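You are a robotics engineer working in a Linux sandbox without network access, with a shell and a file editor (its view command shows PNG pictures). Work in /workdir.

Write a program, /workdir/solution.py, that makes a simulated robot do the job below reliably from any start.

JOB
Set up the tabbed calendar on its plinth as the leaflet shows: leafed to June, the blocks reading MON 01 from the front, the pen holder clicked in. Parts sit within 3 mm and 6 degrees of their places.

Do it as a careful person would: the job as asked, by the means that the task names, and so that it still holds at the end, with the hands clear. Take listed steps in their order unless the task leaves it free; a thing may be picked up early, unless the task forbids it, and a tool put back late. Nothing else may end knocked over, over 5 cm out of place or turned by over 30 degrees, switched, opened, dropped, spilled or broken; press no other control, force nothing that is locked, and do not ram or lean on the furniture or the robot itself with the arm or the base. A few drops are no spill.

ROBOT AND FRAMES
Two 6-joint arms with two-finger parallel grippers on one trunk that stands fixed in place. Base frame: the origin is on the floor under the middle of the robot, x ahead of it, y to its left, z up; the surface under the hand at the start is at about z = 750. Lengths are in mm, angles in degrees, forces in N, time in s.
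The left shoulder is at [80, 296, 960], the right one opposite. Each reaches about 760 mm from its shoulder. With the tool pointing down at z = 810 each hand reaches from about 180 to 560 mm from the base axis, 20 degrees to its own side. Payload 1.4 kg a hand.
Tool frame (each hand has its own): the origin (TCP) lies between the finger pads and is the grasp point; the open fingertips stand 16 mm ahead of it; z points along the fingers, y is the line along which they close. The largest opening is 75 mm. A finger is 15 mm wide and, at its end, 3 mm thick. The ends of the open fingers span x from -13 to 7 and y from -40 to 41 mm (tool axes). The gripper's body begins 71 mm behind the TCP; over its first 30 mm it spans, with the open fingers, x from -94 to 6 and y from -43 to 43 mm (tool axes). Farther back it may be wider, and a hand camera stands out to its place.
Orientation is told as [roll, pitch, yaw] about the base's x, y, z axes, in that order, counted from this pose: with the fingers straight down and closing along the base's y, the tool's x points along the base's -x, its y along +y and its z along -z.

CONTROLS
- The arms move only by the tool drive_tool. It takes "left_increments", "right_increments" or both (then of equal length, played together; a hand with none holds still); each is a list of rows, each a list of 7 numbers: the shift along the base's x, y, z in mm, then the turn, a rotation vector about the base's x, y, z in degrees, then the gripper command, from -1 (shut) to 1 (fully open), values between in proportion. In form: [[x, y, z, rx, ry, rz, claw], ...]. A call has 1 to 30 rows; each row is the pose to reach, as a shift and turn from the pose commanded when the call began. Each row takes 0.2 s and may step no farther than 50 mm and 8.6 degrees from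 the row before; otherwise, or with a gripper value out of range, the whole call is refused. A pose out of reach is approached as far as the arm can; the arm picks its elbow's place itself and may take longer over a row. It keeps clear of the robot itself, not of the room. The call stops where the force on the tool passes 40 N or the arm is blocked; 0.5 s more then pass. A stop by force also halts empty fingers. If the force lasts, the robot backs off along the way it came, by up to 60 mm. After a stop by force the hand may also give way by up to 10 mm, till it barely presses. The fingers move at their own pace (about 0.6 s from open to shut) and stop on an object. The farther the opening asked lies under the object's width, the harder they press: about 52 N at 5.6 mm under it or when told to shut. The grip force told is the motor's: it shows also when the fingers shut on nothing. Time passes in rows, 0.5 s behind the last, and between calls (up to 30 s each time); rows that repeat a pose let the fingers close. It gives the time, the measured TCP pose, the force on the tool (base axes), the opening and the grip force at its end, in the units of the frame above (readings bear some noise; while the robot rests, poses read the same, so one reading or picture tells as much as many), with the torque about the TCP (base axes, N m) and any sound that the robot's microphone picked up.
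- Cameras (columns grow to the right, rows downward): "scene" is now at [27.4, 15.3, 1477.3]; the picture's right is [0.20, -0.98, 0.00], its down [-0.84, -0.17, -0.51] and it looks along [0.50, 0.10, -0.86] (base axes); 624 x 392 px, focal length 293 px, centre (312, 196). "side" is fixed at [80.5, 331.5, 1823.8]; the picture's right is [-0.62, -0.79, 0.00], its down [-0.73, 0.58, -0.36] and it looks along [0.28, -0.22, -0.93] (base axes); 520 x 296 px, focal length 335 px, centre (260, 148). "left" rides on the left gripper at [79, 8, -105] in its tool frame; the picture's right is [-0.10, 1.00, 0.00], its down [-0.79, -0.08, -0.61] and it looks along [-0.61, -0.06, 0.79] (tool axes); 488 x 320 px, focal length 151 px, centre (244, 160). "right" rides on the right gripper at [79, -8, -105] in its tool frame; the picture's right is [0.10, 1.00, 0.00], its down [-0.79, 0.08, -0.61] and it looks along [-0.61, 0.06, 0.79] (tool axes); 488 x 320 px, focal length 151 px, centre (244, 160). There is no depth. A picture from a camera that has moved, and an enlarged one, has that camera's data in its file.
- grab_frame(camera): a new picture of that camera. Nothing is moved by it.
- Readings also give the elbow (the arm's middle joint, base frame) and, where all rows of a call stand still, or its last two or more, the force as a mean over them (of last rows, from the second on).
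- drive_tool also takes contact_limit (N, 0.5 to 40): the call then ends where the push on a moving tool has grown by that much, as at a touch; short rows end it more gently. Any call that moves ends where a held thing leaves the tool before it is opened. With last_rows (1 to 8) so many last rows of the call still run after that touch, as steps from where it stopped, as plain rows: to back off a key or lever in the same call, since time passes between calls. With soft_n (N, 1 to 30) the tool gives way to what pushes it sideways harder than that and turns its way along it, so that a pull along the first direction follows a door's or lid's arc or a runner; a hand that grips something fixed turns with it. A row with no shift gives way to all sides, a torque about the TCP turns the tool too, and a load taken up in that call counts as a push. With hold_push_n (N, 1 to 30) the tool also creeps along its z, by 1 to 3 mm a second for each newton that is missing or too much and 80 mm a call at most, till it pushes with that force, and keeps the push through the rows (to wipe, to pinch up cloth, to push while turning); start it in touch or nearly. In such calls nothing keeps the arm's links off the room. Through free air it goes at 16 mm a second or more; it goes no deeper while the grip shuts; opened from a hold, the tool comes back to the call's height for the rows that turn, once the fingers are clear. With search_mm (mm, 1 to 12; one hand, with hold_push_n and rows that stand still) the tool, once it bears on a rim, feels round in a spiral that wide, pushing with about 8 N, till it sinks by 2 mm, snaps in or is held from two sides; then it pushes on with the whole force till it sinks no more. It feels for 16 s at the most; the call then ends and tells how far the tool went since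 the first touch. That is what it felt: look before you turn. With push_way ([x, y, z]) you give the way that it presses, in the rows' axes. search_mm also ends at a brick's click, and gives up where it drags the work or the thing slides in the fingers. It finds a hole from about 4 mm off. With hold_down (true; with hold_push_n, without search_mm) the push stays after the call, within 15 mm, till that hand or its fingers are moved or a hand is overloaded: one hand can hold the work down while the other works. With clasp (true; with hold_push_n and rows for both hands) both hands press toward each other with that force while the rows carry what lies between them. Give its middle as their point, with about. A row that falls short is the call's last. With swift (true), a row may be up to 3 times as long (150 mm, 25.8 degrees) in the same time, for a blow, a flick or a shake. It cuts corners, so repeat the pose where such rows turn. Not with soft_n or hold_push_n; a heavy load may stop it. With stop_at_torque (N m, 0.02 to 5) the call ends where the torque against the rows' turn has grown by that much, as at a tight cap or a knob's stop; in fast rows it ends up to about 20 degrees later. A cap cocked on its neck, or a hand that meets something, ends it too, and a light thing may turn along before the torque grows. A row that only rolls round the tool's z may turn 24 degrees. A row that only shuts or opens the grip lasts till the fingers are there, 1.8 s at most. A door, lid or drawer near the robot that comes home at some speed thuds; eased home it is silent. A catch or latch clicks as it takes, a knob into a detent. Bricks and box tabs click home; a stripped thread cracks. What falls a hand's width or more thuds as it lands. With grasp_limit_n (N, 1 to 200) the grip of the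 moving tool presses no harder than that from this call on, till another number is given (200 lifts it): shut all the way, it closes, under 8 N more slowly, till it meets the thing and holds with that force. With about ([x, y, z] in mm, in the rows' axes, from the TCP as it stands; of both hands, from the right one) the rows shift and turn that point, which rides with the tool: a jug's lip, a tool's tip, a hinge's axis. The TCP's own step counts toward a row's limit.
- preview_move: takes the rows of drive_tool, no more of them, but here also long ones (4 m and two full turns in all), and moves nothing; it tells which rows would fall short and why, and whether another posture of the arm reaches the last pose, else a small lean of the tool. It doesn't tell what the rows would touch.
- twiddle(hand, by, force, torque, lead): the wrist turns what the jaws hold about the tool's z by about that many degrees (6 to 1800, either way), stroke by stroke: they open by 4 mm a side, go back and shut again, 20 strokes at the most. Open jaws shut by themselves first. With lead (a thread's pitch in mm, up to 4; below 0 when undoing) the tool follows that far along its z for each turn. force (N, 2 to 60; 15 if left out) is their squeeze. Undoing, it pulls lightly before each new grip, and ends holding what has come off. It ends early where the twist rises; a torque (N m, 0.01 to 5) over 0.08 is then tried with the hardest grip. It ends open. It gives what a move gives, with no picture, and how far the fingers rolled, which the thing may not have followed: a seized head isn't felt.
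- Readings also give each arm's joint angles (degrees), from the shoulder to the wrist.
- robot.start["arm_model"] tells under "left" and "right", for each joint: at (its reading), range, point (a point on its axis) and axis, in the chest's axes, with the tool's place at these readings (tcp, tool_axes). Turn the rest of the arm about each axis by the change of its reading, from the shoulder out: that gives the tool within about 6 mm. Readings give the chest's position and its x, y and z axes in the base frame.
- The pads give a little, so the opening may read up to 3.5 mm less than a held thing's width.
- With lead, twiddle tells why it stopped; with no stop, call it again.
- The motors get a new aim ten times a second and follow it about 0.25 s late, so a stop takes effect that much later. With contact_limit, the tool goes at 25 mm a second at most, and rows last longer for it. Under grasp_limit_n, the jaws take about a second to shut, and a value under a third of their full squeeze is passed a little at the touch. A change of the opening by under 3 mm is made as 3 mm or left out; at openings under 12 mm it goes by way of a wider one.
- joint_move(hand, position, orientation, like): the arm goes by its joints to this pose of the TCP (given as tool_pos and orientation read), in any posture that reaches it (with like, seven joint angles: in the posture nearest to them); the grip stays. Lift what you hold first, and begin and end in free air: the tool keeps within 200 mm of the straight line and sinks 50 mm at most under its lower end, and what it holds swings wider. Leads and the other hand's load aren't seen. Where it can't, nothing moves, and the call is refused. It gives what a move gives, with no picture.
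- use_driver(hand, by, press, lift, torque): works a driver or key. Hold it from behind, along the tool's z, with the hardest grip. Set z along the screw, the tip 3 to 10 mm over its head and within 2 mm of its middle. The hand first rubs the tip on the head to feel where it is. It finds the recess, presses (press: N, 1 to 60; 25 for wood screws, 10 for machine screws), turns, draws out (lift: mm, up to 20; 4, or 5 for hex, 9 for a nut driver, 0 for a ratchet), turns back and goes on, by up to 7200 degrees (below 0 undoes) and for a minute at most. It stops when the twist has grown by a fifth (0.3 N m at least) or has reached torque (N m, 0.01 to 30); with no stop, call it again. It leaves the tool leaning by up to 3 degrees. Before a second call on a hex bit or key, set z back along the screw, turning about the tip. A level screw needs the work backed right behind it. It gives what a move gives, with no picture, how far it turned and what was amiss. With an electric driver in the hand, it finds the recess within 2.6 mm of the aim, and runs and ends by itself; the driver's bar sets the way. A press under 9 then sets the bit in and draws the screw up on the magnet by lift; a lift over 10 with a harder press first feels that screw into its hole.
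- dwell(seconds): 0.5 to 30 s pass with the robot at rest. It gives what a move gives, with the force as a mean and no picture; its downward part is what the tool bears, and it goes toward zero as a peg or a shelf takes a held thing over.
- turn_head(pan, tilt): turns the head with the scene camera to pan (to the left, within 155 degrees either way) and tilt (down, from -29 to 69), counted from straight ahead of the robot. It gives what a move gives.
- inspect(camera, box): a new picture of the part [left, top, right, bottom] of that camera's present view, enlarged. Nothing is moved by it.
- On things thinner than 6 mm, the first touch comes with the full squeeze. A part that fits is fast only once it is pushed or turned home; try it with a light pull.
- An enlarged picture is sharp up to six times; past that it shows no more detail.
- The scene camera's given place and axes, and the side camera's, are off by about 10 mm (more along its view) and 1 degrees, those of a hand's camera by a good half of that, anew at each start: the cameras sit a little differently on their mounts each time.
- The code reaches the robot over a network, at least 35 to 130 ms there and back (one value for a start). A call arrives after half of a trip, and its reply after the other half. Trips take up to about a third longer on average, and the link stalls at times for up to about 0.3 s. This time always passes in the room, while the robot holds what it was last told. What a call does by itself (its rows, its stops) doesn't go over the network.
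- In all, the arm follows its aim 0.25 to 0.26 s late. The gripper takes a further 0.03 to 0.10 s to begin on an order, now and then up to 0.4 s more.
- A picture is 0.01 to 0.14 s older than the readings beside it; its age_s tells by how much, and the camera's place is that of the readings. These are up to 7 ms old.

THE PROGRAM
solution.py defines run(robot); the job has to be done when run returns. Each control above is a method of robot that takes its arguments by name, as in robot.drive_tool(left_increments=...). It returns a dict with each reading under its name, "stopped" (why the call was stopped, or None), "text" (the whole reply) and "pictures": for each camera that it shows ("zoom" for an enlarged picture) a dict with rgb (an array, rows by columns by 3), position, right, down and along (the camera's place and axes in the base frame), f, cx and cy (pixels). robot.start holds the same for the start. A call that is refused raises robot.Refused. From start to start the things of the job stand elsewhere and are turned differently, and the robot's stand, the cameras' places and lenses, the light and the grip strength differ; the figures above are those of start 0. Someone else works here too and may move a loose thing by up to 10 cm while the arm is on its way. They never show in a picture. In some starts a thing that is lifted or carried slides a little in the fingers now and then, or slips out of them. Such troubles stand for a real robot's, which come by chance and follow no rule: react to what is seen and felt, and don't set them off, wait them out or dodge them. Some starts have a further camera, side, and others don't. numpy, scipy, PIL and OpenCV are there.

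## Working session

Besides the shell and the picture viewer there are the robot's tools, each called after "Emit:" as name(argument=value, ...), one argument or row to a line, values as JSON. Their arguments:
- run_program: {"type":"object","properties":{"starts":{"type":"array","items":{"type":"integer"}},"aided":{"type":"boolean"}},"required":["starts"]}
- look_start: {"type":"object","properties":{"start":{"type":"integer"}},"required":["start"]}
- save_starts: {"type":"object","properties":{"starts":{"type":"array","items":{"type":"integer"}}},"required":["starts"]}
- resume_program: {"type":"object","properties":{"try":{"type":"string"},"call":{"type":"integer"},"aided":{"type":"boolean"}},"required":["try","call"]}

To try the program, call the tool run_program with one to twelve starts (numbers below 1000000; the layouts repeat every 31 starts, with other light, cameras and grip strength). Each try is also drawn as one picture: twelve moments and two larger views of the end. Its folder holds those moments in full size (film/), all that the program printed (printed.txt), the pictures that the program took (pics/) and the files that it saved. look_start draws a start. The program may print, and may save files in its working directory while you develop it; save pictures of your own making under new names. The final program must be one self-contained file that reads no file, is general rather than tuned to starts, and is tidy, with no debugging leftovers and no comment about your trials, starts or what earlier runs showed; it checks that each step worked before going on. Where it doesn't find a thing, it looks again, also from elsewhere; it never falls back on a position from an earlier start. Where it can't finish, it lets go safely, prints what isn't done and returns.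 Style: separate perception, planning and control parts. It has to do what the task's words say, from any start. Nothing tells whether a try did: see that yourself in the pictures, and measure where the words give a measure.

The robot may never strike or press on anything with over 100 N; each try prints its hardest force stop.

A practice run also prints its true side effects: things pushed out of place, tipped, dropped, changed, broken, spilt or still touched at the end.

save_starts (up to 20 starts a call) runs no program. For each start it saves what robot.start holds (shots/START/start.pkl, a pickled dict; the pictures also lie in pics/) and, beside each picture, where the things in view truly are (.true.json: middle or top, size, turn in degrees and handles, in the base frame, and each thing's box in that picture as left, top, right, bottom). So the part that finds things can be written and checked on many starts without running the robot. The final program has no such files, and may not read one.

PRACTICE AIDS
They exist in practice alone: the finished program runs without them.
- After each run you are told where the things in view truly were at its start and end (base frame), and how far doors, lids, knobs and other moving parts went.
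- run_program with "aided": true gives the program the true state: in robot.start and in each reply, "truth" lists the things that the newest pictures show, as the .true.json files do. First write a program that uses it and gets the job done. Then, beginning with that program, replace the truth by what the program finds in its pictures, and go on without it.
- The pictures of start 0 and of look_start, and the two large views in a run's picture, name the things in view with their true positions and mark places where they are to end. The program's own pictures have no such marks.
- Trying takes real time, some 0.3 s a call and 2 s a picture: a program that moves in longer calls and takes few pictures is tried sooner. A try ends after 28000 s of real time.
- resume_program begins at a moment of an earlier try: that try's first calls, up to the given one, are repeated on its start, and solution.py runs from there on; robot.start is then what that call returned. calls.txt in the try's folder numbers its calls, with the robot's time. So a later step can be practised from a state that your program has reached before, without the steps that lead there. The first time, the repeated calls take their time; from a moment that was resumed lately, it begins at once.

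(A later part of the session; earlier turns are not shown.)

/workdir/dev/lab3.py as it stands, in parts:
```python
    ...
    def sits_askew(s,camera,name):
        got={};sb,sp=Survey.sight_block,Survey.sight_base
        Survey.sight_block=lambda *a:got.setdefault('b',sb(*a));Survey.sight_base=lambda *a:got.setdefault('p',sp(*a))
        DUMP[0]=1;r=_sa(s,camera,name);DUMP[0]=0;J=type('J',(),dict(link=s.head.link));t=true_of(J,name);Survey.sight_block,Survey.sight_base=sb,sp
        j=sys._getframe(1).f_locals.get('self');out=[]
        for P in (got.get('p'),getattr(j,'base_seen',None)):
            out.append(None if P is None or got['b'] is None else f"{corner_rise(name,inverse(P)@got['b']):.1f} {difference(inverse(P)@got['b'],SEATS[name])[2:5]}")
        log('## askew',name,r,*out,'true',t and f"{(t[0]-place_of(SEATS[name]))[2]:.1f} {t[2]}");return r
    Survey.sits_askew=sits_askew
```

Emit:
run_program(
  starts=[135,136,137,138,139,140,141,142,143,144,145,146],
  aided=true,
)

```text
start 135: the program ran to its end; ended at 544 s after 473 calls; force stops 0; side effects: none; picture: runs/110_start135/film.png
truly, at the start (base frame, mm): calendar plinth middle [466.0, 62.0, 764.0], turned -90.0 degrees; date cube middle [283.0, -119.0, 770.0], turned 106.0 degrees; tabbed calendar middle [433.0, 400.0, 794.0], turned -90.0 degrees; weekday block middle [391.0, -213.0, 770.0], turned 173.0 degrees; date cube middle [347.0, -278.0, 770.0], turned 63.0 degrees; desk pen middle [537.0, -230.0, 827.0], turned -90.0 degrees; pen holder middle [538.0, -172.0, 807.0], turned -90.0 degrees; desk pad middle [438.0, 100.0, 752.0], turned -90.0 degrees; pen middle [400.0, -605.0, 755.0], turned 5.0 degrees; pen middle [440.0, -560.0, 755.0], turned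 -10.0 degrees; highlighter middle [420.0, -655.0, 759.0], turned -4.0 degrees; back board middle [422.0, 400.0, 792.0], turned to -0.0 degrees (shut 0.0, open 28.0); tabbed january leaf middle [442.0, 398.0, 798.0], turned to -0.0 degrees (shut 0.0, open 329.0); tabbed march leaf middle [443.0, 398.0, 798.0], turned to -0.0 degrees (shut 0.0, open 329.0); tabbed may leaf middle [443.0, 398.0, 797.0], turned to -0.0 degrees (shut 0.0, open 329.0); tabbed july leaf middle [443.0, 398.0, 797.0], turned to -0.0 degrees (shut 0.0, open 329.0)
truly, at the end (base frame, mm): calendar plinth middle [466.0, 62.0, 764.0], turned -90.0 degrees; date cube middle [403.0, 85.0, 782.0], turned -90.0 degrees; tabbed calendar middle [478.0, 81.0, 855.0], turned -91.0 degrees; weekday block middle [404.0, 141.0, 782.0], turned -90.0 degrees; date cube middle [404.0, 43.0, 782.0], turned -90.0 degrees; desk pen middle [415.0, -72.0, 846.0], turned -74.0 degrees; pen holder middle [413.0, -72.0, 791.0], turned -77.0 degrees; pen middle [400.0, -605.0, 755.0], turned 5.0 degrees; memo block middle [462.0, 400.0, 773.0], turned -90.0 degrees; pen middle [440.0, -560.0, 755.0], turned -10.0 degrees; highlighter middle [420.0, -655.0, 759.0], turned -4.0 degrees; pad of post slips middle [370.0, -800.0, 754.0], turned -86.0 degrees
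truly, parts that move: back board turns from 0 (shut) to 28 (open) degrees: -0 at the start, -0 to 28 on the way, 28 at the end; tabbed january leaf turns from 0 (shut) to 329 (open) degrees: -0 at the start, -0 to 330.1 on the way, 329.2 at the end; tabbed march leaf turns from 0 (shut) to 329 (open) degrees: -0 at the start, -0 to 329.7 on the way, 329.2 at the end; tabbed may leaf turns from 0 (shut) to 329 (open) degrees: -0 at the start, -0 to 329.2 on the way, 329.2 at the end; tabbed july leaf turns from 0 (shut) to 329 (open) degrees: -0 at the start, -0 to -0 on the way, -0 at the end; tabbed february leaf turns from 0 (shut) to 329 (open) degrees: -0 at the start, -0 to 329.9 on the way, 329.2 at the end; tabbed april leaf turns from 0 (shut) to 329 (open) degrees: -0 at the start, -0 to 329.5 on the way, 329.2 at the end; tabbed june leaf turns from 0 (shut) to 329 (open) degrees: -0 at the start, -0 to -0 on the way, -0 at the end
Trouble: the red cube is not where it was.
The calendar is set up.

start 136: the program ran to its end; ended at 591 s after 504 calls; force stops 0; side effects: none; picture: runs/110_start136/film.png
truly, at the start (base frame, mm): calendar plinth middle [409.0, 61.0, 764.0], turned 80.0 degrees; date cube middle [542.0, -315.0, 769.0], turned 128.0 degrees; tabbed calendar middle [377.0, 339.0, 794.0], turned -91.0 degrees; weekday block middle [306.0, -270.0, 770.0], turned -83.0 degrees; date cube middle [252.0, -299.0, 770.0], turned -155.0 degrees; desk pen middle [475.0, -292.0, 827.0], turned -90.0 degrees; pen holder middle [476.0, -234.0, 807.0], turned -91.0 degrees; desk pad middle [379.0, 39.0, 752.0], turned -91.0 degrees; tabbed january leaf middle [386.0, 337.0, 798.0], turned to -0.0 degrees (shut 0.0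, open 329.0); tabbed march leaf middle [386.0, 337.0, 798.0], turned to -0.0 degrees (shut 0.0, open 329.0); back board middle [366.0, 339.0, 792.0], turned to -0.0 degrees (shut 0.0, open 28.0); tabbed may leaf middle [386.0, 337.0, 797.0], turned to -0.0 degrees (shut 0.0, open 329.0); tabbed july leaf middle [387.0, 337.0, 797.0], turned to -0.0 degrees (shut 0.0, open 329.0); tabbed september leaf middle [387.0, 337.0, 796.0], turned to -0.0 degrees (shut 0.0, open 329.0); tabbed november leaf middle [387.0, 337.0, 796.0], turned to -0.0 degrees (shut 0.0, open 329.0); tabbed february leaf middle [386.0, 341.0, 798.0], turned to -0.0 degrees (shut 0.0, open 329.0)
truly, at the end (base frame, mm): calendar plinth middle [397.0, 5.0, 764.0], turned -90.0 degrees; date cube middle [334.0, 27.0, 782.0], turned -90.0 degrees; tabbed calendar middle [407.0, 21.0, 855.0], turned -90.0 degrees; weekday block middle [334.0, 84.0, 782.0], turned -90.0 degrees; date cube middle [334.0, -13.0, 782.0], turned -89.0 degrees; desk pen middle [346.0, -130.0, 846.0], turned -57.0 degrees; pen holder middle [344.0, -130.0, 791.0], turned -59.0 degrees; memo block middle [390.0, 341.0, 773.0], turned -95.0 degrees; pen middle [390.0, -610.0, 755.0], turned -10.0 degrees; pen middle [350.0, -655.0, 755.0], turned 5.0 degrees; highlighter middle [370.0, -705.0, 759.0], turned -4.0 degrees; drilled block middle [472.0, -263.0, 772.0], turned -93.0 degrees; sticky notes middle [540.0, -680.0, 755.0], turned -78.0 degrees; pad of post slips middle [320.0, -850.0, 754.0], turned -86.0 degrees
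truly, parts that move: tabbed january leaf turns from 0 (shut) to 329 (open) degrees: -0 at the start, -0 to 329.6 on the way, 329.2 at the end; tabbed march leaf turns from 0 (shut) to 329 (open) degrees: -0 at the start, -0 to 329.5 on the way, 329.2 at the end; back board turns from 0 (shut) to 28 (open) degrees: -0 at the start, -0 to 28 on the way, 28 at the end; tabbed may leaf turns from 0 (shut) to 329 (open) degrees: -0 at the start, -0 to 329.2 on the way, 329.2 at the end; tabbed july leaf turns from 0 (shut) to 329 (open) degrees: -0 at the start, -0 to -0 on the way, -0 at the end; tabbed september leaf turns from 0 (shut) to 329 (open) degrees: -0 at the start, -0 to -0 on the way, -0 at the end; tabbed november leaf turns from 0 (shut) to 329 (open) degrees: -0 at the start, -0 to -0 on the way, -0 at the end; tabbed february leaf turns from 0 (shut) to 329 (open) degrees: -0 at the start, -0 to 329.6 on the way, 329.2 at the end
The calendar is set up.

start 137: the program ran to its end; ended at 485 s after 422 calls; force stops 0; side effects: none; picture: runs/110_start137/film.png
truly, at the start (base frame, mm): calendar plinth middle [416.0, -88.0, 764.0], turned -90.0 degrees; date cube middle [418.0, -419.0, 770.0], turned 125.0 degrees; tabbed calendar middle [383.0, 250.0, 794.0], turned -90.0 degrees; weekday block middle [350.0, -368.0, 770.0], turned -169.0 degrees; date cube middle [479.0, -478.0, 770.0], turned 166.0 degrees; desk pen middle [487.0, -380.0, 827.0], turned -90.0 degrees; pen holder middle [488.0, -322.0, 807.0], turned -90.0 degrees; desk pad middle [388.0, -50.0, 752.0], turned -90.0 degrees; back board middle [372.0, 250.0, 792.0], turned to -0.0 degrees (shut 0.0, open 28.0); tabbed january leaf middle [392.0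, 248.0, 798.0], turned to -0.0 degrees (shut 0.0, open 329.0); tabbed march leaf middle [393.0, 248.0, 798.0], turned to -0.0 degrees (shut 0.0, open 329.0); tabbed may leaf middle [393.0, 248.0, 797.0], turned to -0.0 degrees (shut 0.0, open 329.0); tabbed july leaf middle [393.0, 248.0, 797.0], turned to -0.0 degrees (shut 0.0, open 329.0); tabbed september leaf middle [394.0, 248.0, 796.0], turned to -0.0 degrees (shut 0.0, open 329.0); tabbed november leaf middle [394.0, 248.0, 796.0], turned to -0.0 degrees (shut 0.0, open 329.0); tabbed february leaf middle [392.0, 252.0, 798.0], turned to -0.0 degrees (shut 0.0, open 329.0)
truly, at the end (base frame, mm): calendar plinth middle [416.0, -87.0, 764.0], turned -90.0 degrees; date cube middle [353.0, -64.0, 782.0], turned -90.0 degrees; tabbed calendar middle [426.0, -70.0, 855.0], turned -90.0 degrees; weekday block middle [353.0, -7.0, 782.0], turned -90.0 degrees; date cube middle [353.0, -105.0, 782.0], turned -90.0 degrees; desk pen middle [364.0, -221.0, 846.0], turned -74.0 degrees; pen holder middle [363.0, -222.0, 791.0], turned 148.0 degrees; memo block middle [394.0, 252.0, 773.0], turned -96.0 degrees; pen middle [390.0, -710.0, 755.0], turned -10.0 degrees; drilled block middle [486.0, -350.0, 772.0], turned -92.0 degrees; pen middle [350.0, -755.0, 755.0], turned 5.0 degrees; highlighter middle [370.0, -805.0, 759.0], turned -4.0 degrees
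truly, parts that move: back board turns from 0 (shut) to 28 (open) degrees: -0 at the start, -0 to 28 on the way, 28 at the end; tabbed january leaf turns from 0 (shut) to 329 (open) degrees: -0 at the start, -0 to 329.7 on the way, 329.2 at the end; tabbed march leaf turns from 0 (shut) to 329 (open) degrees: -0 at the start, -0 to 329.3 on the way, 329.2 at the end; tabbed may leaf turns from 0 (shut) to 329 (open) degrees: -0 at the start, -0 to 329.2 on the way, 329.2 at the end; tabbed july leaf turns from 0 (shut) to 329 (open) degrees: -0 at the start, -0 to -0 on the way, -0 at the end; tabbed september leaf turns from 0 (shut) to 329 (open) degrees: -0 at the start, -0 to -0 on the way, -0 at the end; tabbed november leaf turns from 0 (shut) to 329 (open) degrees: -0 at the start, -0 to -0 on the way, -0 at the end; tabbed february leaf turns from 0 (shut) to 329 (open) degrees: -0 at the start, -0 to 329.4 on the way, 329.2 at the end
The calendar is set up.

start 138: the program ran to its end; ended at 577 s after 501 calls; force stops 0; side effects: none; picture: runs/110_start138/film.png
truly, at the start (base frame, mm): calendar plinth middle [512.0, 116.0, 764.0], turned -90.0 degrees; date cube middle [352.0, 155.0, 770.0], turned 13.0 degrees; tabbed calendar middle [482.0, 454.0, 794.0], turned -90.0 degrees; weekday block middle [412.0, -156.0, 770.0], turned -82.0 degrees; date cube middle [362.0, -175.0, 770.0], turned 99.0 degrees; desk pen middle [581.0, -177.0, 827.0], turned -90.0 degrees; pen holder middle [582.0, -119.0, 807.0], turned -90.0 degrees; desk pad middle [484.0, 154.0, 752.0], turned -90.0 degrees; back board middle [471.0, 454.0, 792.0], turned to -0.0 degrees (shut 0.0, open 28.0); tabbed january leaf middle [491.0, 452.0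, 798.0], turned to -0.0 degrees (shut 0.0, open 329.0); tabbed march leaf middle [491.0, 452.0, 798.0], turned to -0.0 degrees (shut 0.0, open 329.0); tabbed may leaf middle [492.0, 452.0, 797.0], turned to -0.0 degrees (shut 0.0, open 329.0); tabbed july leaf middle [492.0, 452.0, 797.0], turned to -0.0 degrees (shut 0.0, open 329.0); tabbed september leaf middle [492.0, 452.0, 796.0], turned to -0.0 degrees (shut 0.0, open 329.0); tabbed november leaf middle [493.0, 452.0, 796.0], turned to -0.0 degrees (shut 0.0, open 329.0); tabbed february leaf middle [491.0, 456.0, 798.0], turned to -0.0 degrees (shut 0.0, open 329.0)
truly, at the end (base frame, mm): calendar plinth middle [499.0, 94.0, 764.0], turned -90.0 degrees; date cube middle [437.0, 116.0, 782.0], turned -90.0 degrees; tabbed calendar middle [510.0, 111.0, 855.0], turned -90.0 degrees; weekday block middle [436.0, 174.0, 782.0], turned -90.0 degrees; date cube middle [436.0, 76.0, 782.0], turned -90.0 degrees; desk pen middle [445.0, -39.0, 846.0], turned -120.0 degrees; pen holder middle [446.0, -41.0, 791.0], turned -90.0 degrees; pen middle [450.0, -555.0, 755.0], turned 5.0 degrees; memo block middle [511.0, 453.0, 773.0], turned -91.0 degrees; pen middle [490.0, -510.0, 755.0], turned -10.0 degrees; highlighter middle [470.0, -605.0, 759.0], turned -4.0 degrees; pad of post slips middle [420.0, -750.0, 754.0], turned -86.0 degrees
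truly, parts that move: back board turns from 0 (shut) to 28 (open) degrees: -0 at the start, -0 to 28 on the way, 28 at the end; tabbed january leaf turns from 0 (shut) to 329 (open) degrees: -0 at the start, -0 to 329.9 on the way, 329.2 at the end; tabbed march leaf turns from 0 (shut) to 329 (open) degrees: -0 at the start, -0 to 329.7 on the way, 329.2 at the end; tabbed may leaf turns from 0 (shut) to 329 (open) degrees: -0 at the start, -0 to 329.3 on the way, 329.2 at the end; tabbed july leaf turns from 0 (shut) to 329 (open) degrees: -0 at the start, -0 to -0 on the way, -0 at the end; tabbed september leaf turns from 0 (shut) to 329 (open) degrees: -0 at the start, -0 to -0 on the way, -0 at the end; tabbed november leaf turns from 0 (shut) to 329 (open) degrees: -0 at the start, -0 to -0 on the way, -0 at the end; tabbed february leaf turns from 0 (shut) to 329 (open) degrees: -0 at the start, -0 to 329.9 on the way, 329.2 at the end
The calendar is set up.

start 139: the program ran to its end; ended at 546 s after 442 calls; force stops 0; side effects: none; picture: runs/110_start139/film.png
truly, at the start (base frame, mm): calendar plinth middle [443.0, -32.0, 764.0], turned -108.0 degrees; date cube middle [348.0, -393.0, 770.0], turned 172.0 degrees; tabbed calendar middle [426.0, 301.0, 794.0], turned -90.0 degrees; weekday block middle [363.0, -309.0, 770.0], turned -82.0 degrees; date cube middle [447.0, -275.0, 770.0], turned 163.0 degrees; desk pen middle [532.0, -328.0, 827.0], turned -90.0 degrees; pen holder middle [533.0, -270.0, 807.0], turned -90.0 degrees; desk pad middle [432.0, 2.0, 752.0], turned -90.0 degrees; back board middle [415.0, 301.0, 792.0], turned to -0.0 degrees (shut 0.0, open 28.0); pen middle [440.0, -660.0, 755.0],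 turned -10.0 degrees; tabbed january leaf middle [435.0, 300.0, 798.0], turned to -0.0 degrees (shut 0.0, open 329.0); tabbed march leaf middle [435.0, 300.0, 798.0], turned to -0.0 degrees (shut 0.0, open 329.0); tabbed may leaf middle [436.0, 300.0, 797.0], turned to -0.0 degrees (shut 0.0, open 329.0); tabbed july leaf middle [436.0, 300.0, 797.0], turned to -0.0 degrees (shut 0.0, open 329.0); tabbed september leaf middle [436.0, 300.0, 796.0], turned to -0.0 degrees (shut 0.0, open 329.0); tabbed february leaf middle [435.0, 303.0, 798.0], turned to -0.0 degrees (shut 0.0, open 329.0)
truly, at the end (base frame, mm): calendar plinth middle [452.0, -39.0, 764.0], turned -91.0 degrees; date cube middle [389.0, -16.0, 782.0], turned -90.0 degrees; tabbed calendar middle [462.0, -21.0, 855.0], turned -91.0 degrees; weekday block middle [390.0, 41.0, 782.0], turned -90.0 degrees; date cube middle [389.0, -57.0, 782.0], turned -91.0 degrees; desk pen middle [397.0, -175.0, 846.0], turned -1.0 degrees; pen holder middle [397.0, -173.0, 791.0], turned 93.0 degrees; memo block middle [444.0, 304.0, 773.0], turned -95.0 degrees; pen middle [440.0, -660.0, 755.0], turned -10.0 degrees; pen middle [400.0, -705.0, 755.0], turned 5.0 degrees; highlighter middle [420.0, -755.0, 759.0], turned -4.0 degrees; drilled block middle [530.0, -298.0, 772.0], turned -90.0 degrees
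truly, parts that move: back board turns from 0 (shut) to 28 (open) degrees: -0 at the start, -0 to 28 on the way, 28 at the end; tabbed january leaf turns from 0 (shut) to 329 (open) degrees: -0 at the start, -0 to 329.8 on the way, 329.2 at the end; tabbed march leaf turns from 0 (shut) to 329 (open) degrees: -0 at the start, -0 to 329.6 on the way, 329.2 at the end; tabbed may leaf turns from 0 (shut) to 329 (open) degrees: -0 at the start, -0 to 329.2 on the way, 329.2 at the end; tabbed july leaf turns from 0 (shut) to 329 (open) degrees: -0 at the start, -0 to -0 on the way, -0 at the end; tabbed september leaf turns from 0 (shut) to 329 (open) degrees: -0 at the start, -0 to -0 on the way, -0 at the end; tabbed february leaf turns from 0 (shut) to 329 (open) degrees: -0 at the start, -0 to 329.8 on the way, 329.2 at the end; tabbed april leaf turns from 0 (shut) to 329 (open) degrees: -0 at the start, -0 to 329.4 on the way, 329.2 at the end
The calendar is set up.

start 140: the program ran to its end; ended at 587 s after 523 calls; force stops 0; side effects: none; picture: runs/110_start140/film.png
truly, at the start (base frame, mm): calendar plinth middle [427.0, 100.0, 764.0], turned -89.0 degrees; date cube middle [299.0, 111.0, 770.0], turned -149.0 degrees; tabbed calendar middle [383.0, 400.0, 794.0], turned -90.0 degrees; weekday block middle [337.0, -224.0, 770.0], turned -5.0 degrees; date cube middle [409.0, -206.0, 770.0], turned 158.0 degrees; desk pen middle [487.0, -230.0, 827.0], turned -90.0 degrees; pen holder middle [488.0, -172.0, 807.0], turned -90.0 degrees; desk pad middle [388.0, 100.0, 752.0], turned -90.0 degrees; tabbed january leaf middle [392.0, 398.0, 798.0], turned to -0.0 degrees (shut 0.0, open 329.0); tabbed march leaf middle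 [393.0, 398.0, 798.0], turned to -0.0 degrees (shut 0.0, open 329.0); tabbed may leaf middle [393.0, 398.0, 797.0], turned to -0.0 degrees (shut 0.0, open 329.0); tabbed july leaf middle [393.0, 398.0, 797.0], turned to -0.0 degrees (shut 0.0, open 329.0); tabbed september leaf middle [394.0, 398.0, 796.0], turned to -0.0 degrees (shut 0.0, open 329.0); back board middle [372.0, 400.0, 792.0], turned to -0.0 degrees (shut 0.0, open 28.0); tabbed november leaf middle [394.0, 398.0, 796.0], turned to -0.0 degrees (shut 0.0, open 329.0); pen middle [390.0, -560.0, 755.0], turned -10.0 degrees
truly, at the end (base frame, mm): calendar plinth middle [427.0, 100.0, 764.0], turned -89.0 degrees; date cube middle [365.0, 121.0, 782.0], turned -89.0 degrees; tabbed calendar middle [438.0, 116.0, 855.0], turned -90.0 degrees; weekday block middle [365.0, 178.0, 782.0], turned -89.0 degrees; date cube middle [365.0, 80.0, 782.0], turned -90.0 degrees; desk pen middle [378.0, -34.0, 846.0], turned -71.0 degrees; pen holder middle [376.0, -35.0, 791.0], turned -79.0 degrees; memo block middle [413.0, 400.0, 773.0], turned -90.0 degrees; pen middle [350.0, -605.0, 755.0], turned 5.0 degrees; pen middle [390.0, -560.0, 755.0], turned -10.0 degrees; highlighter middle [370.0, -655.0, 759.0], turned -4.0 degrees; pad of post slips middle [320.0, -800.0, 754.0], turned -86.0 degrees; sticky notes middle [540.0, -630.0, 755.0], turned -78.0 degrees; drilled block middle [487.0, -201.0, 772.0], turned -89.0 degrees; tabbed june leaf middle [437.0, 118.0, 865.0], turned to -0.0 degrees (shut 0.0, open 329.0); tabbed august leaf middle [438.0, 118.0, 865.0], turned to -0.0 degrees (shut 0.0, open 329.0)
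truly, parts that move: tabbed january leaf turns from 0 (shut) to 329 (open) degrees: -0 at the start, -0 to 329.5 on the way, 329.2 at the end; tabbed march leaf turns from 0 (shut) to 329 (open) degrees: -0 at the start, -0 to 329.4 on the way, 329.2 at the end; tabbed may leaf turns from 0 (shut) to 329 (open) degrees: -0 at the start, -0 to 329.2 on the way, 329.2 at the end; tabbed july leaf turns from 0 (shut) to 329 (open) degrees: -0 at the start, -0 to -0 on the way, -0 at the end; tabbed september leaf turns from 0 (shut) to 329 (open) degrees: -0 at the start, -0 to -0 on the way, -0 at the end; back board turns from 0 (shut) to 28 (open) degrees: -0 at the start, -0 to 28 on the way, 28 at the end; tabbed november leaf turns from 0 (shut) to 329 (open) degrees: -0 at the start, -0 to -0 on the way, -0 at the end; tabbed february leaf turns from 0 (shut) to 329 (open) degrees: -0 at the start, -0 to 329.5 on the way, 329.2 at the end
Trouble: the pen holder did not sink into its hole.
The calendar is set up.

start 141: the program ran to its end; ended at 504 s after 426 calls; force stops 0; side effects: none; picture: runs/110_start141/film.png
truly, at the start (base frame, mm): calendar plinth middle [459.0, -53.0, 764.0], turned -91.0 degrees; date cube middle [457.0, -253.0, 770.0], turned -93.0 degrees; tabbed calendar middle [430.0, 285.0, 794.0], turned -91.0 degrees; weekday block middle [374.0, -340.0, 770.0], turned -171.0 degrees; date cube middle [287.0, -205.0, 770.0], turned -82.0 degrees; desk pen middle [527.0, -347.0, 827.0], turned -91.0 degrees; pen holder middle [528.0, -289.0, 807.0], turned -91.0 degrees; desk pad middle [431.0, -15.0, 752.0], turned -91.0 degrees; back board middle [419.0, 285.0, 792.0], turned to -0.0 degrees (shut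 0.0, open 28.0); tabbed january leaf middle [439.0, 283.0, 798.0], turned to -0.0 degrees (shut 0.0, open 329.0); tabbed march leaf middle [439.0, 283.0, 798.0], turned to -0.0 degrees (shut 0.0, open 329.0); tabbed may leaf middle [440.0, 283.0, 797.0], turned to -0.0 degrees (shut 0.0, open 329.0); tabbed july leaf middle [440.0, 283.0, 797.0], turned to -0.0 degrees (shut 0.0, open 329.0); tabbed september leaf middle [440.0, 283.0, 796.0], turned to -0.0 degrees (shut 0.0, open 329.0); tabbed november leaf middle [441.0, 283.0, 796.0], turned to -0.0 degrees (shut 0.0, open 329.0); tabbed february leaf middle [439.0, 286.0, 798.0], turned to -0.0 degrees (shut 0.0, open 329.0)
truly, at the end (base frame, mm): calendar plinth middle [457.0, -51.0, 764.0], turned -92.0 degrees; date cube middle [395.0, -27.0, 782.0], turned -91.0 degrees; tabbed calendar middle [469.0, -33.0, 855.0], turned -92.0 degrees; weekday block middle [397.0, 30.0, 782.0], turned -91.0 degrees; date cube middle [395.0, -69.0, 782.0], turned -91.0 degrees; desk pen middle [398.0, -184.0, 846.0], turned -2.0 degrees; pen holder middle [400.0, -184.0, 791.0], turned 88.0 degrees; pen middle [440.0, -660.0, 755.0], turned -10.0 degrees; pen middle [400.0, -705.0, 755.0], turned 5.0 degrees; memo block middle [456.0, 285.0, 773.0], turned -92.0 degrees; highlighter middle [420.0, -755.0, 759.0], turned -4.0 degrees; drilled block middle [524.0, -316.0, 772.0], turned -90.0 degrees
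truly, parts that move: back board turns from 0 (shut) to 28 (open) degrees: -0 at the start, -0 to 28 on the way, 27.7 at the end; tabbed january leaf turns from 0 (shut) to 329 (open) degrees: -0 at the start, -0 to 329.9 on the way, 329.5 at the end; tabbed march leaf turns from 0 (shut) to 329 (open) degrees: -0 at the start, -0 to 329.6 on the way, 329.5 at the end; tabbed may leaf turns from 0 (shut) to 329 (open) degrees: -0 at the start, -0 to 329.6 on the way, 329.5 at the end; tabbed july leaf turns from 0 (shut) to 329 (open) degrees: -0 at the start, -0 to -0 on the way, -0 at the end; tabbed september leaf turns from 0 (shut) to 329 (open) degrees: -0 at the start, -0 to -0 on the way, -0 at the end; tabbed november leaf turns from 0 (shut) to 329 (open) degrees: -0 at the start, -0 to -0 on the way, -0 at the end; tabbed february leaf turns from 0 (shut) to 329 (open) degrees: -0 at the start, -0 to 329.8 on the way, 329.5 at the end
Trouble: the pen holder did not sink into its hole.
The calendar is set up.

start 142: the program ran to its end; ended at 527 s after 428 calls; force stops 0; side effects: none; picture: runs/110_start142/film.png
truly, at the start (base frame, mm): calendar plinth middle [466.0, -38.0, 764.0], turned -90.0 degrees; date cube middle [306.0, 8.0, 770.0], turned -103.0 degrees; tabbed calendar middle [433.0, 300.0, 794.0], turned -90.0 degrees; weekday block middle [368.0, -310.0, 770.0], turned -82.0 degrees; date cube middle [439.0, -388.0, 770.0], turned 40.0 degrees; desk pen middle [537.0, -330.0, 827.0], turned -90.0 degrees; pen holder middle [538.0, -272.0, 807.0], turned -90.0 degrees; back board middle [422.0, 300.0, 792.0], turned to -0.0 degrees (shut 0.0, open 28.0); tabbed february leaf middle [442.0, 302.0,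 798.0], turned to -0.0 degrees (shut 0.0, open 329.0); tabbed april leaf middle [443.0, 302.0, 798.0], turned to -0.0 degrees (shut 0.0, open 329.0); tabbed june leaf middle [443.0, 302.0, 797.0], turned to -0.0 degrees (shut 0.0, open 329.0); tabbed august leaf middle [443.0, 302.0, 797.0], turned to -0.0 degrees (shut 0.0, open 329.0); tabbed january leaf middle [442.0, 298.0, 798.0], turned to -0.0 degrees (shut 0.0, open 329.0); tabbed october leaf middle [444.0, 302.0, 796.0], turned to -0.0 degrees (shut 0.0, open 329.0); tabbed march leaf middle [443.0, 298.0, 798.0], turned to -0.0 degrees (shut 0.0, open 329.0); tabbed december leaf middle [444.0, 302.0, 796.0], turned to -0.0 degrees (shut 0.0, open 329.0)
truly, at the end (base frame, mm): calendar plinth middle [466.0, -37.0, 764.0], turned -90.0 degrees; date cube middle [403.0, -14.0, 782.0], turned -90.0 degrees; tabbed calendar middle [477.0, -19.0, 855.0], turned -90.0 degrees; weekday block middle [403.0, 43.0, 782.0], turned -90.0 degrees; date cube middle [403.0, -55.0, 782.0], turned -90.0 degrees; desk pen middle [413.0, -173.0, 846.0], turned -15.0 degrees; pen holder middle [413.0, -172.0, 791.0], turned 91.0 degrees; pen middle [440.0, -660.0, 755.0], turned -10.0 degrees; memo block middle [460.0, 299.0, 773.0], turned -91.0 degrees; pen middle [400.0, -705.0, 755.0], turned 5.0 degrees; highlighter middle [420.0, -755.0, 759.0], turned -4.0 degrees; drilled block middle [536.0, -300.0, 772.0], turned -89.0 degrees
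truly, parts that move: back board turns from 0 (shut) to 28 (open) degrees: -0 at the start, -0 to 28 on the way, 28 at the end; tabbed february leaf turns from 0 (shut) to 329 (open) degrees: -0 at the start, -0 to 329.8 on the way, 329.2 at the end; tabbed april leaf turns from 0 (shut) to 329 (open) degrees: -0 at the start, -0 to 329.4 on the way, 329.2 at the end; tabbed june leaf turns from 0 (shut) to 329 (open) degrees: -0 at the start, -0 to -0 on the way, -0 at the end; tabbed august leaf turns from 0 (shut) to 329 (open) degrees: -0 at the start, -0 to -0 on the way, -0 at the end; tabbed january leaf turns from 0 (shut) to 329 (open) degrees: -0 at the start, -0 to 329.9 on the way, 329.2 at the end; tabbed october leaf turns from 0 (shut) to 329 (open) degrees: -0 at the start, -0 to -0 on the way, -0 at the end; tabbed march leaf turns from 0 (shut) to 329 (open) degrees: -0 at the start, -0 to 329.5 on the way, 329.2 at the end
The calendar is set up.

start 143: the program ran to its end; ended at 659 s after 524 calls; force stops 0; side effects: none; picture: runs/110_start143/film.png
truly, at the start (base frame, mm): calendar plinth middle [516.0, -88.0, 764.0], turned -90.0 degrees; date cube middle [324.0, -149.0, 769.0], turned 18.0 degrees; tabbed calendar middle [483.0, 250.0, 794.0], turned -90.0 degrees; weekday block middle [446.0, -369.0, 770.0], turned 1.0 degrees; date cube middle [484.0, -498.0, 768.0], turned 23.0 degrees; desk pen middle [587.0, -380.0, 827.0], turned -90.0 degrees; pen holder middle [588.0, -322.0, 807.0], turned -90.0 degrees; desk pad middle [488.0, -50.0, 752.0], turned -90.0 degrees; back board middle [472.0, 250.0, 792.0], turned to -0.0 degrees (shut 0.0, open 28.0); tabbed january leaf middle [492.0, 248.0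, 798.0], turned to -0.0 degrees (shut 0.0, open 329.0); tabbed march leaf middle [493.0, 248.0, 798.0], turned to -0.0 degrees (shut 0.0, open 329.0); tabbed may leaf middle [493.0, 248.0, 797.0], turned to -0.0 degrees (shut 0.0, open 329.0); tabbed july leaf middle [493.0, 248.0, 797.0], turned to -0.0 degrees (shut 0.0, open 329.0); tabbed september leaf middle [494.0, 248.0, 796.0], turned to -0.0 degrees (shut 0.0, open 329.0); tabbed february leaf middle [492.0, 252.0, 798.0], turned to -0.0 degrees (shut 0.0, open 329.0); tabbed november leaf middle [494.0, 248.0, 796.0], turned to -0.0 degrees (shut 0.0, open 329.0)
truly, at the end (base frame, mm): calendar plinth middle [516.0, -88.0, 764.0], turned -90.0 degrees; date cube middle [453.0, -66.0, 782.0], turned -90.0 degrees; tabbed calendar middle [528.0, -70.0, 855.0], turned -91.0 degrees; weekday block middle [453.0, -8.0, 782.0], turned -90.0 degrees; date cube middle [453.0, -107.0, 782.0], turned -90.0 degrees; desk pen middle [461.0, -223.0, 846.0], turned -104.0 degrees; pen holder middle [463.0, -222.0, 791.0], turned 1.0 degrees; pen middle [490.0, -710.0, 755.0], turned -10.0 degrees; pen middle [450.0, -755.0, 755.0], turned 5.0 degrees; memo block middle [512.0, 250.0, 773.0], turned -91.0 degrees; drilled block middle [583.0, -352.0, 772.0], turned -90.0 degrees
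truly, parts that move: back board turns from 0 (shut) to 28 (open) degrees: -0 at the start, -0 to 27.9 on the way, 27.9 at the end; tabbed january leaf turns from 0 (shut) to 329 (open) degrees: -0 at the start, -0 to 330.2 on the way, 329.3 at the end; tabbed march leaf turns from 0 (shut) to 329 (open) degrees: -0 at the start, -0 to 330 on the way, 329.3 at the end; tabbed may leaf turns from 0 (shut) to 329 (open) degrees: -0 at the start, -0 to 329.5 on the way, 329.3 at the end; tabbed july leaf turns from 0 (shut) to 329 (open) degrees: -0 at the start, -0 to -0 on the way, -0 at the end; tabbed september leaf turns from 0 (shut) to 329 (open) degrees: -0 at the start, -0 to -0 on the way, -0 at the end; tabbed february leaf turns from 0 (shut) to 329 (open) degrees: -0 at the start, -0 to 330.2 on the way, 329.3 at the end; tabbed november leaf turns from 0 (shut) to 329 (open) degrees: -0 at the start, -0 to -0 on the way, -0 at the end
Trouble: the weekday block is not where it was.
The calendar is set up.

start 144: the program ran to its end; ended at 515 s after 461 calls; force stops 0; side effects: none; picture: runs/110_start144/film.png
truly, at the start (base frame, mm): calendar plinth middle [512.0, -29.0, 764.0], turned -91.0 degrees; date cube middle [422.0, -396.0, 770.0], turned -84.0 degrees; tabbed calendar middle [482.0, 309.0, 794.0], turned -91.0 degrees; weekday block middle [426.0, -287.0, 770.0], turned -159.0 degrees; date cube middle [329.0, -47.0, 770.0], turned 25.0 degrees; desk pen middle [580.0, -322.0, 827.0], turned -90.0 degrees; pen holder middle [581.0, -264.0, 807.0], turned -91.0 degrees; back board middle [471.0, 309.0, 792.0], turned to -0.0 degrees (shut 0.0, open 28.0); tabbed january leaf middle [491.0, 307.0, 798.0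], turned to -0.0 degrees (shut 0.0, open 329.0); tabbed march leaf middle [491.0, 307.0, 798.0], turned to -0.0 degrees (shut 0.0, open 329.0); tabbed may leaf middle [492.0, 307.0, 797.0], turned to -0.0 degrees (shut 0.0, open 329.0); tabbed july leaf middle [492.0, 307.0, 797.0], turned to -0.0 degrees (shut 0.0, open 329.0); tabbed september leaf middle [492.0, 307.0, 796.0], turned to -0.0 degrees (shut 0.0, open 329.0); tabbed february leaf middle [491.0, 311.0, 798.0], turned to -0.0 degrees (shut 0.0, open 329.0); tabbed november leaf middle [493.0, 307.0, 796.0], turned to -0.0 degrees (shut 0.0, open 329.0); tabbed april leaf middle [491.0, 311.0, 798.0], turned to -0.0 degrees (shut 0.0, open 329.0)
truly, at the end (base frame, mm): calendar plinth middle [510.0, -29.0, 764.0], turned -90.0 degrees; date cube middle [448.0, -7.0, 782.0], turned -90.0 degrees; tabbed calendar middle [521.0, -11.0, 855.0], turned -90.0 degrees; weekday block middle [448.0, 51.0, 782.0], turned -90.0 degrees; date cube middle [448.0, -47.0, 782.0], turned -90.0 degrees; desk pen middle [455.0, -164.0, 846.0], turned -105.0 degrees; pen holder middle [456.0, -163.0, 791.0], turned 91.0 degrees; pen middle [490.0, -660.0, 755.0], turned -10.0 degrees; pen middle [450.0, -705.0, 755.0], turned 5.0 degrees; memo block middle [509.0, 309.0, 773.0], turned -92.0 degrees; highlighter middle [470.0, -755.0, 759.0], turned -4.0 degrees; drilled block middle [579.0, -292.0, 772.0], turned -89.0 degrees
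truly, parts that move: back board turns from 0 (shut) to 28 (open) degrees: -0 at the start, -0 to 28 on the way, 27.9 at the end; tabbed january leaf turns from 0 (shut) to 329 (open) degrees: -0 at the start, -0 to 330 on the way, 329.3 at the end; tabbed march leaf turns from 0 (shut) to 329 (open) degrees: -0 at the start, -0 to 329.9 on the way, 329.3 at the end; tabbed may leaf turns from 0 (shut) to 329 (open) degrees: -0 at the start, -0 to 329.4 on the way, 329.3 at the end; tabbed july leaf turns from 0 (shut) to 329 (open) degrees: -0 at the start, -0 to -0 on the way, -0 at the end; tabbed september leaf turns from 0 (shut) to 329 (open) degrees: -0 at the start, -0 to -0 on the way, -0 at the end; tabbed february leaf turns from 0 (shut) to 329 (open) degrees: -0 at the start, -0 to 330 on the way, 329.3 at the end; tabbed november leaf turns from 0 (shut) to 329 (open) degrees: -0 at the start, -0 to -0 on the way, -0 at the end
The calendar is set up.

start 145: the program ran to its end; ended at 546 s after 461 calls; force stops 0; side effects: none; picture: runs/110_start145/film.png
truly, at the start (base frame, mm): calendar plinth middle [460.0, 74.0, 764.0], turned -90.0 degrees; date cube middle [530.0, -330.0, 768.0], turned 34.0 degrees; tabbed calendar middle [424.0, 411.0, 794.0], turned -90.0 degrees; weekday block middle [364.0, -199.0, 770.0], turned -82.0 degrees; date cube middle [458.0, -190.0, 770.0], turned -9.0 degrees; desk pen middle [534.0, -218.0, 827.0], turned -89.0 degrees; pen holder middle [534.0, -160.0, 807.0], turned -90.0 degrees; desk pad middle [432.0, 111.0, 752.0], turned -90.0 degrees; back board middle [413.0, 411.0, 792.0], turned to -0.0 degrees (shut 0.0, open 28.0); tabbed january leaf middle [433.0, 409.0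, 798.0], turned to -0.0 degrees (shut 0.0, open 329.0); tabbed march leaf middle [434.0, 409.0, 798.0], turned to -0.0 degrees (shut 0.0, open 329.0); tabbed may leaf middle [434.0, 409.0, 797.0], turned to -0.0 degrees (shut 0.0, open 329.0); tabbed july leaf middle [434.0, 409.0, 797.0], turned to -0.0 degrees (shut 0.0, open 329.0); tabbed september leaf middle [435.0, 409.0, 796.0], turned to -0.0 degrees (shut 0.0, open 329.0); tabbed november leaf middle [435.0, 409.0, 796.0], turned to -0.0 degrees (shut 0.0, open 329.0); tabbed february leaf middle [433.0, 413.0, 798.0], turned to -0.0 degrees (shut 0.0, open 329.0)
truly, at the end (base frame, mm): calendar plinth middle [460.0, 74.0, 764.0], turned -89.0 degrees; date cube middle [398.0, 96.0, 782.0], turned -90.0 degrees; tabbed calendar middle [471.0, 91.0, 855.0], turned -90.0 degrees; weekday block middle [397.0, 152.0, 782.0], turned -90.0 degrees; date cube middle [398.0, 54.0, 782.0], turned -90.0 degrees; desk pen middle [407.0, -60.0, 846.0], turned -74.0 degrees; pen holder middle [408.0, -61.0, 791.0], turned -58.0 degrees; memo block middle [454.0, 411.0, 773.0], turned -90.0 degrees; pen middle [400.0, -605.0, 755.0], turned 5.0 degrees; pen middle [440.0, -560.0, 755.0], turned -10.0 degrees; highlighter middle [420.0, -655.0, 759.0], turned -4.0 degrees; pad of post slips middle [370.0, -800.0, 754.0], turned -86.0 degrees; sticky notes middle [590.0, -630.0, 755.0], turned -78.0 degrees
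truly, parts that move: back board turns from 0 (shut) to 28 (open) degrees: -0 at the start, -0 to 28 on the way, 28 at the end; tabbed january leaf turns from 0 (shut) to 329 (open) degrees: -0 at the start, -0 to 329.7 on the way, 329.2 at the end; tabbed march leaf turns from 0 (shut) to 329 (open) degrees: -0 at the start, -0 to 329.4 on the way, 329.2 at the end; tabbed may leaf turns from 0 (shut) to 329 (open) degrees: -0 at the start, -0 to 329.2 on the way, 329.2 at the end; tabbed july leaf turns from 0 (shut) to 329 (open) degrees: -0 at the start, -0 to -0 on the way, -0 at the end; tabbed september leaf turns from 0 (shut) to 329 (open) degrees: -0 at the start, -0 to -0 on the way, -0 at the end; tabbed november leaf turns from 0 (shut) to 329 (open) degrees: -0 at the start, -0 to -0 on the way, -0 at the end; tabbed february leaf turns from 0 (shut) to 329 (open) degrees: -0 at the start, -0 to 329.7 on the way, 329.2 at the end
The calendar is set up.

start 146: the program ran to its end; ended at 638 s after 563 calls; force stops 0; side effects: none; picture: runs/110_start146/film.png
truly, at the start (base frame, mm): calendar plinth middle [463.0, -28.0, 764.0], turned -90.0 degrees; date cube middle [609.0, -371.0, 768.0], turned 162.0 degrees; tabbed calendar middle [431.0, 310.0, 794.0], turned -90.0 degrees; weekday block middle [365.0, -300.0, 770.0], turned -82.0 degrees; date cube middle [326.0, -219.0, 770.0], turned 30.0 degrees; desk pen middle [534.0, -321.0, 827.0], turned -90.0 degrees; pen holder middle [535.0, -263.0, 807.0], turned -90.0 degrees; back board middle [420.0, 310.0, 792.0], turned to -0.0 degrees (shut 0.0, open 28.0); desk pad middle [435.0, 9.0, 752.0], turned -90.0 degrees; tabbed january leaf middle [440.0, 308.0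, 798.0], turned to -0.0 degrees (shut 0.0, open 329.0); tabbed march leaf middle [440.0, 308.0, 798.0], turned to -0.0 degrees (shut 0.0, open 329.0); tabbed may leaf middle [440.0, 308.0, 797.0], turned to -0.0 degrees (shut 0.0, open 329.0); tabbed july leaf middle [441.0, 308.0, 797.0], turned to -0.0 degrees (shut 0.0, open 329.0); tabbed september leaf middle [441.0, 308.0, 796.0], turned to -0.0 degrees (shut 0.0, open 329.0); tabbed november leaf middle [441.0, 308.0, 796.0], turned to -0.0 degrees (shut 0.0, open 329.0); tabbed february leaf middle [440.0, 311.0, 798.0], turned to -0.0 degrees (shut 0.0, open 329.0)
truly, at the end (base frame, mm): calendar plinth middle [462.0, -28.0, 764.0], turned -90.0 degrees; date cube middle [400.0, -5.0, 782.0], turned -90.0 degrees; tabbed calendar middle [474.0, -11.0, 855.0], turned -90.0 degrees; weekday block middle [400.0, 52.0, 782.0], turned -90.0 degrees; date cube middle [400.0, -47.0, 782.0], turned -90.0 degrees; desk pen middle [407.0, -163.0, 846.0], turned -74.0 degrees; pen holder middle [409.0, -163.0, 791.0], turned 75.0 degrees; memo block middle [451.0, 310.0, 773.0], turned -94.0 degrees; pen middle [440.0, -660.0, 755.0], turned -10.0 degrees; pen middle [400.0, -705.0, 755.0], turned 5.0 degrees; highlighter middle [420.0, -755.0, 759.0], turned -4.0 degrees; drilled block middle [534.0, -291.0, 772.0], turned -91.0 degrees
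truly, parts that move: back board turns from 0 (shut) to 28 (open) degrees: -0 at the start, -0 to 28 on the way, 27.9 at the end; tabbed january leaf turns from 0 (shut) to 329 (open) degrees: -0 at the start, -0 to 330.1 on the way, 329.2 at the end; tabbed march leaf turns from 0 (shut) to 329 (open) degrees: -0 at the start, -0 to 329.7 on the way, 329.2 at the end; tabbed may leaf turns from 0 (shut) to 329 (open) degrees: -0 at the start, -0 to 329.3 on the way, 329.3 at the end; tabbed july leaf turns from 0 (shut) to 329 (open) degrees: -0 at the start, -0 to -0 on the way, -0 at the end; tabbed september leaf turns from 0 (shut) to 329 (open) degrees: -0 at the start, -0 to -0 on the way, -0 at the end; tabbed november leaf turns from 0 (shut) to 329 (open) degrees: -0 at the start, -0 to -0 on the way, -0 at the end; tabbed february leaf turns from 0 (shut) to 329 (open) degrees: -0 at the start, -0 to 330.1 on the way, 329.3 at the end
Trouble: the right hand was held up.
Trouble: the right hand was held up.
Trouble: the right hand was held up.
Trouble: the pen holder did not sink into its hole.
The calendar is set up.
```

```bash
cd /workdir; ./sd 110; grep -h "## askew" runs/110*/log.txt | sed -E 's/## askew //; s/ +/ /g' | sort
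```

```text
== 110_start135
TROUBLE seat_red the red cube is not where it was call 302
END cube[-0.3 -0.6 -0.3] 0/0 cale[-1.4 0.7 -0.8] -1/76 bloc[0.6 0.4 -0.3] 0/0 cube[0.7 0.4 -0.3] 0/0 pen[-0.6 2.3 0. ] 16/1 hold[-0.6 0.3 0. ] 13/0
== 110_start136
move_plinth None call 84
move_plinth None call 119
END cube[0.7 -0.6 -0.3] 0/0 cale[1.6 -1.3 -0.8] 0/76 bloc[0.6 -0.6 -0.3] 0/0 cube[-0.3 -0.6 -0.3] 1/0 pen[0.4 2.3 0. ] 33/2 hold[0.4 0.3 0. ] 31/0
== 110_start137

END cube[-0.3 -0.6 -0.3] 0/0 cale[0.6 -1.3 -0.8] 0/76 bloc[-0.4 -0.6 -0.3] 0/0 cube[-0.3 -0.6 -0.3] 0/0 pen[-0.6 1.3 0. ] 16/1 hold[0.4 0.3 0. ] -122/0
== 110_start138
move_plinth None call 85
END cube[0.7 0.4 -0.3] 0/0 cale[0.6 -0.3 -0.8] 0/76 bloc[-0.4 -0.6 -0.3] 0/0 cube[-0.3 -0.6 -0.3] 0/0 pen[-1.6 -0.7 0. ] -30/2 hold[0.4 0.3 0. ] 0/0
== 110_start139
move_plinth None call 87
END cube[0.8 -1. -0.3] 1/0 cale[-0.6 -1.6 -0.8] 0/76 bloc[0.7 -1. -0.3] 1/0 cube[0.8 -0.3 -0.3] 0/0 pen[2.3 0.7 0. ] 90/2 hold[0.3 0.6 0. ] -176/0
== 110_start140
TROUBLE seat_holder the pen holder did not sink into its hole call 401
END cube[0.6 0.8 -0.3] 0/0 cale[1.8 -0. -0.8] -1/76 bloc[0.5 1.8 -0.3] 0/0 cube[0.6 0.1 -0.3] -1/0 pen[-1.5 2. 0. ] 18/3 hold[-0.5 -0. 0. ] 10/0
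== 110_start141
TROUBLE seat_holder the pen holder did not sink into its hole call 318
END cube[0.9 -0.4 -0.3] 1/0 cale[-0.8 0.1 -0.8] 0/76 bloc[0.7 -0.4 -0.3] 1/0 cube[1.9 1.1 -0.3] 1/0 pen[0.4 -1. 0. ] 90/2 hold[0.3 1. 0. ] -180/0
== 110_start142

END cube[-0.3 -0.6 -0.3] 0/0 cale[-0.4 -0.3 -0.8] 0/76 bloc[-0.4 -0.6 -0.3] 0/0 cube[-0.3 -0.6 -0.3] 0/0 pen[1.4 0.3 0. ] 75/2 hold[0.4 0.3 0. ] -179/0
== 110_start143
TROUBLE seat_weekday the weekday block is not where it was call 211
END cube[0.7 -0.6 -0.3] 0/0 cale[-0.4 0.7 -0.8] -1/76 bloc[-0.4 -0.6 -0.3] 0/0 cube[0.7 -0.6 -0.3] 0/0 pen[0.4 -1.7 0. ] -14/2 hold[-0.6 0.3 0. ] 91/0
== 110_start144

END cube[0.7 0.4 -0.3] 0/0 cale[-0.4 -0.3 -0.8] 0/76 bloc[-0.4 0.4 -0.3] 0/0 cube[-0.3 0.4 -0.3] 0/0 pen[0.4 -1.7 0. ] -15/2 hold[-0.6 -0.7 0. ] -179/0
== 110_start145

END cube[-0.4 0.8 -0.3] -1/0 cale[0.8 -0. -0.8] -1/76 bloc[0.5 0.8 -0.3] -1/0 cube[0.6 0.1 -0.3] -1/0 pen[-1.5 -2. 0. ] 15/2 hold[-0.5 -1. 0. ] 31/0
== 110_start146
TROUBLE seat_white the right hand was held up call 258
TROUBLE seat_holder the pen holder did not sink into its hole call 446
END cube[-0.3 0.4 -0.3] 0/0 cale[0.6 0.7 -0.8] 0/76 bloc[-0.4 0.4 -0.3] 0/0 cube[0.7 0.4 -0.3] 0/0 pen[0.4 -1.7 0. ] 16/2 hold[0.4 0.3 0. ] 165/0
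red False -1.2 [-1.3 -0.2 -0.2] 1.0 [ 0.9 -0.1 -0.1] true -0.3 0
red False -1.3 [-1.4 0.3 -0.2] 1.7 [ 1.6 0.3 -0.4] true -0.3 0
red False 1.4 [ 0.9 -0.4 1.8] 3.6 [ 3.1 -0.6 1.5] true -0.3 0
red False 1.8 [ 1. -3. 0.1] 2.8 [ 1.9 -3.3 -0.1] true -0.3 0
red False 1.9 [ 1.6 -0.3 -0.6] 0.8 [ 0.5 0.1 -0.9] true -0.3 0
red False 2.0 [ 1.5 -0.2 -1.6] 1.4 [ 0.8 0. -1.9] true -0.3 0
red False 2.1 [ 1.4 -2.5 -0.1] 2.7 [ 2. -2.5 -0.1] true -0.3 0
red False 2.2 [ 1.5 -2.4 -0.3] 2.5 [ 1.8 -2.5 0. ] true -0.3 0
red False 2.2 [ 1.9 -0.3 0.6] 1.5 [ 1.3 -0. 0.7] true -0.3 0
red False 2.3 [ 1.5 -2.9 -0.2] 2.0 [ 1.2 -3. -0.1] true -0.3 0
red False 2.3 [1.7 0.3 1.8] 1.7 [1. 0.6 1.9] true -0.3 0
red False None 1.1 [ 0.9 -0.2 -0.8] true -0.3 0
weekday False -0.0 [-0.4 -1.3 0.1] -0.0 [-0.3 -0.6 0.2] true -0.3 0
weekday False -1.0 [-1.9 1.8 -0.7] 0.1 [-0.6 1.8 -0.5] true -0.3 0
weekday False -1.4 [-2.1 -1.7 -0.4] -1.2 [-1.8 -1.4 -0.4] true -0.3 0
weekday False 0.0 [-0.4 -1.2 -0.2] 0.2 [-0.2 -1.3 -0.2] true -0.3 0
weekday False 0.3 [-0.4 1.1 -0.9] 1.9 [ 1.6 1.1 -0. ] true -0.3 0
weekday False 0.6 [ 0.3 0.2 -0.4] 1.3 [ 1.2 0.3 -0.1] true -0.3 0
weekday False 0.6 [-0.2 -0.1 -1.6] 1.3 [ 0.5 0. -1.4] true -0.3 0
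weekday False 1.0 [ 0.8 0. -0.4] 2.6 [ 2.5 -0.3 0. ] true -0.3 0
weekday False 1.0 [-0.3 -3. -0.8] 0.6 [-0.6 -2.8 -0.8] true -0.3 0
weekday False 1.1 [-0.2 -3.1 -0.7] 0.2 [-0.9 -2.8 -0.8] true -0.3 0
weekday False 1.5 [ 0.6 -0. -1.5] 1.8 [ 0.8 0.2 -1.8] true -0.3 0
weekday False 3.0 [1.5 0.3 2.5] 3.8 [2.3 0.8 2.3] true 5.7 0
weekday False 3.2 [ 2.1 0.1 -2. ] 2.3 [ 1.3 0.4 -1.8] true -0.3 0
white False 0.1 [-0.2 0.2 1.2] 1.0 [0.5 0.1 1.4] true -0.3 0
white False 0.2 [-0.1 0.2 -0.9] 1.1 [ 0.7 0.1 -1.2] true -0.3 0
white False 0.3 [ 0. 0.1 -0.8] 1.9 [ 1.6 0.3 -0.8] true -0.3 0
white False 0.3 [-0.1 -0. 1.5] 1.3 [0.9 0.3 1.5] true -0.3 0
white False 0.5 [0.1 0. 1.5] 1.6 [1.1 0.1 1.5] true -0.3 0
white False 0.6 [-0. -0.3 -2.1] 2.5 [ 2. 0.1 -1.8] true -0.3 0
white False 0.9 [ 0.2 -0.1 -2.6] 2.3 [ 1.6 0.3 -2.6] true -0.3 0
white False 1.1 [ 0.9 -0.2 -0.2] 1.3 [ 1.1 -0.5 -0.2] true -0.3 0
white False 2.0 [ 1.5 -1.6 0.2] 1.2 [ 0.8 -1.5 0.2] true -0.3 0
white False 2.0 [ 1.6 -1.7 -0.1] 2.2 [ 1.8 -1.4 -0.1] true -0.3 0
white False 2.0 [1.5 0.1 1.7] 1.6 [1.1 0.3 1.4] true -0.3 0
white False 2.2 [ 1.7 -1.6 -0.1] 2.4 [ 1.9 -1.7 -0. ] true -0.3 0
```

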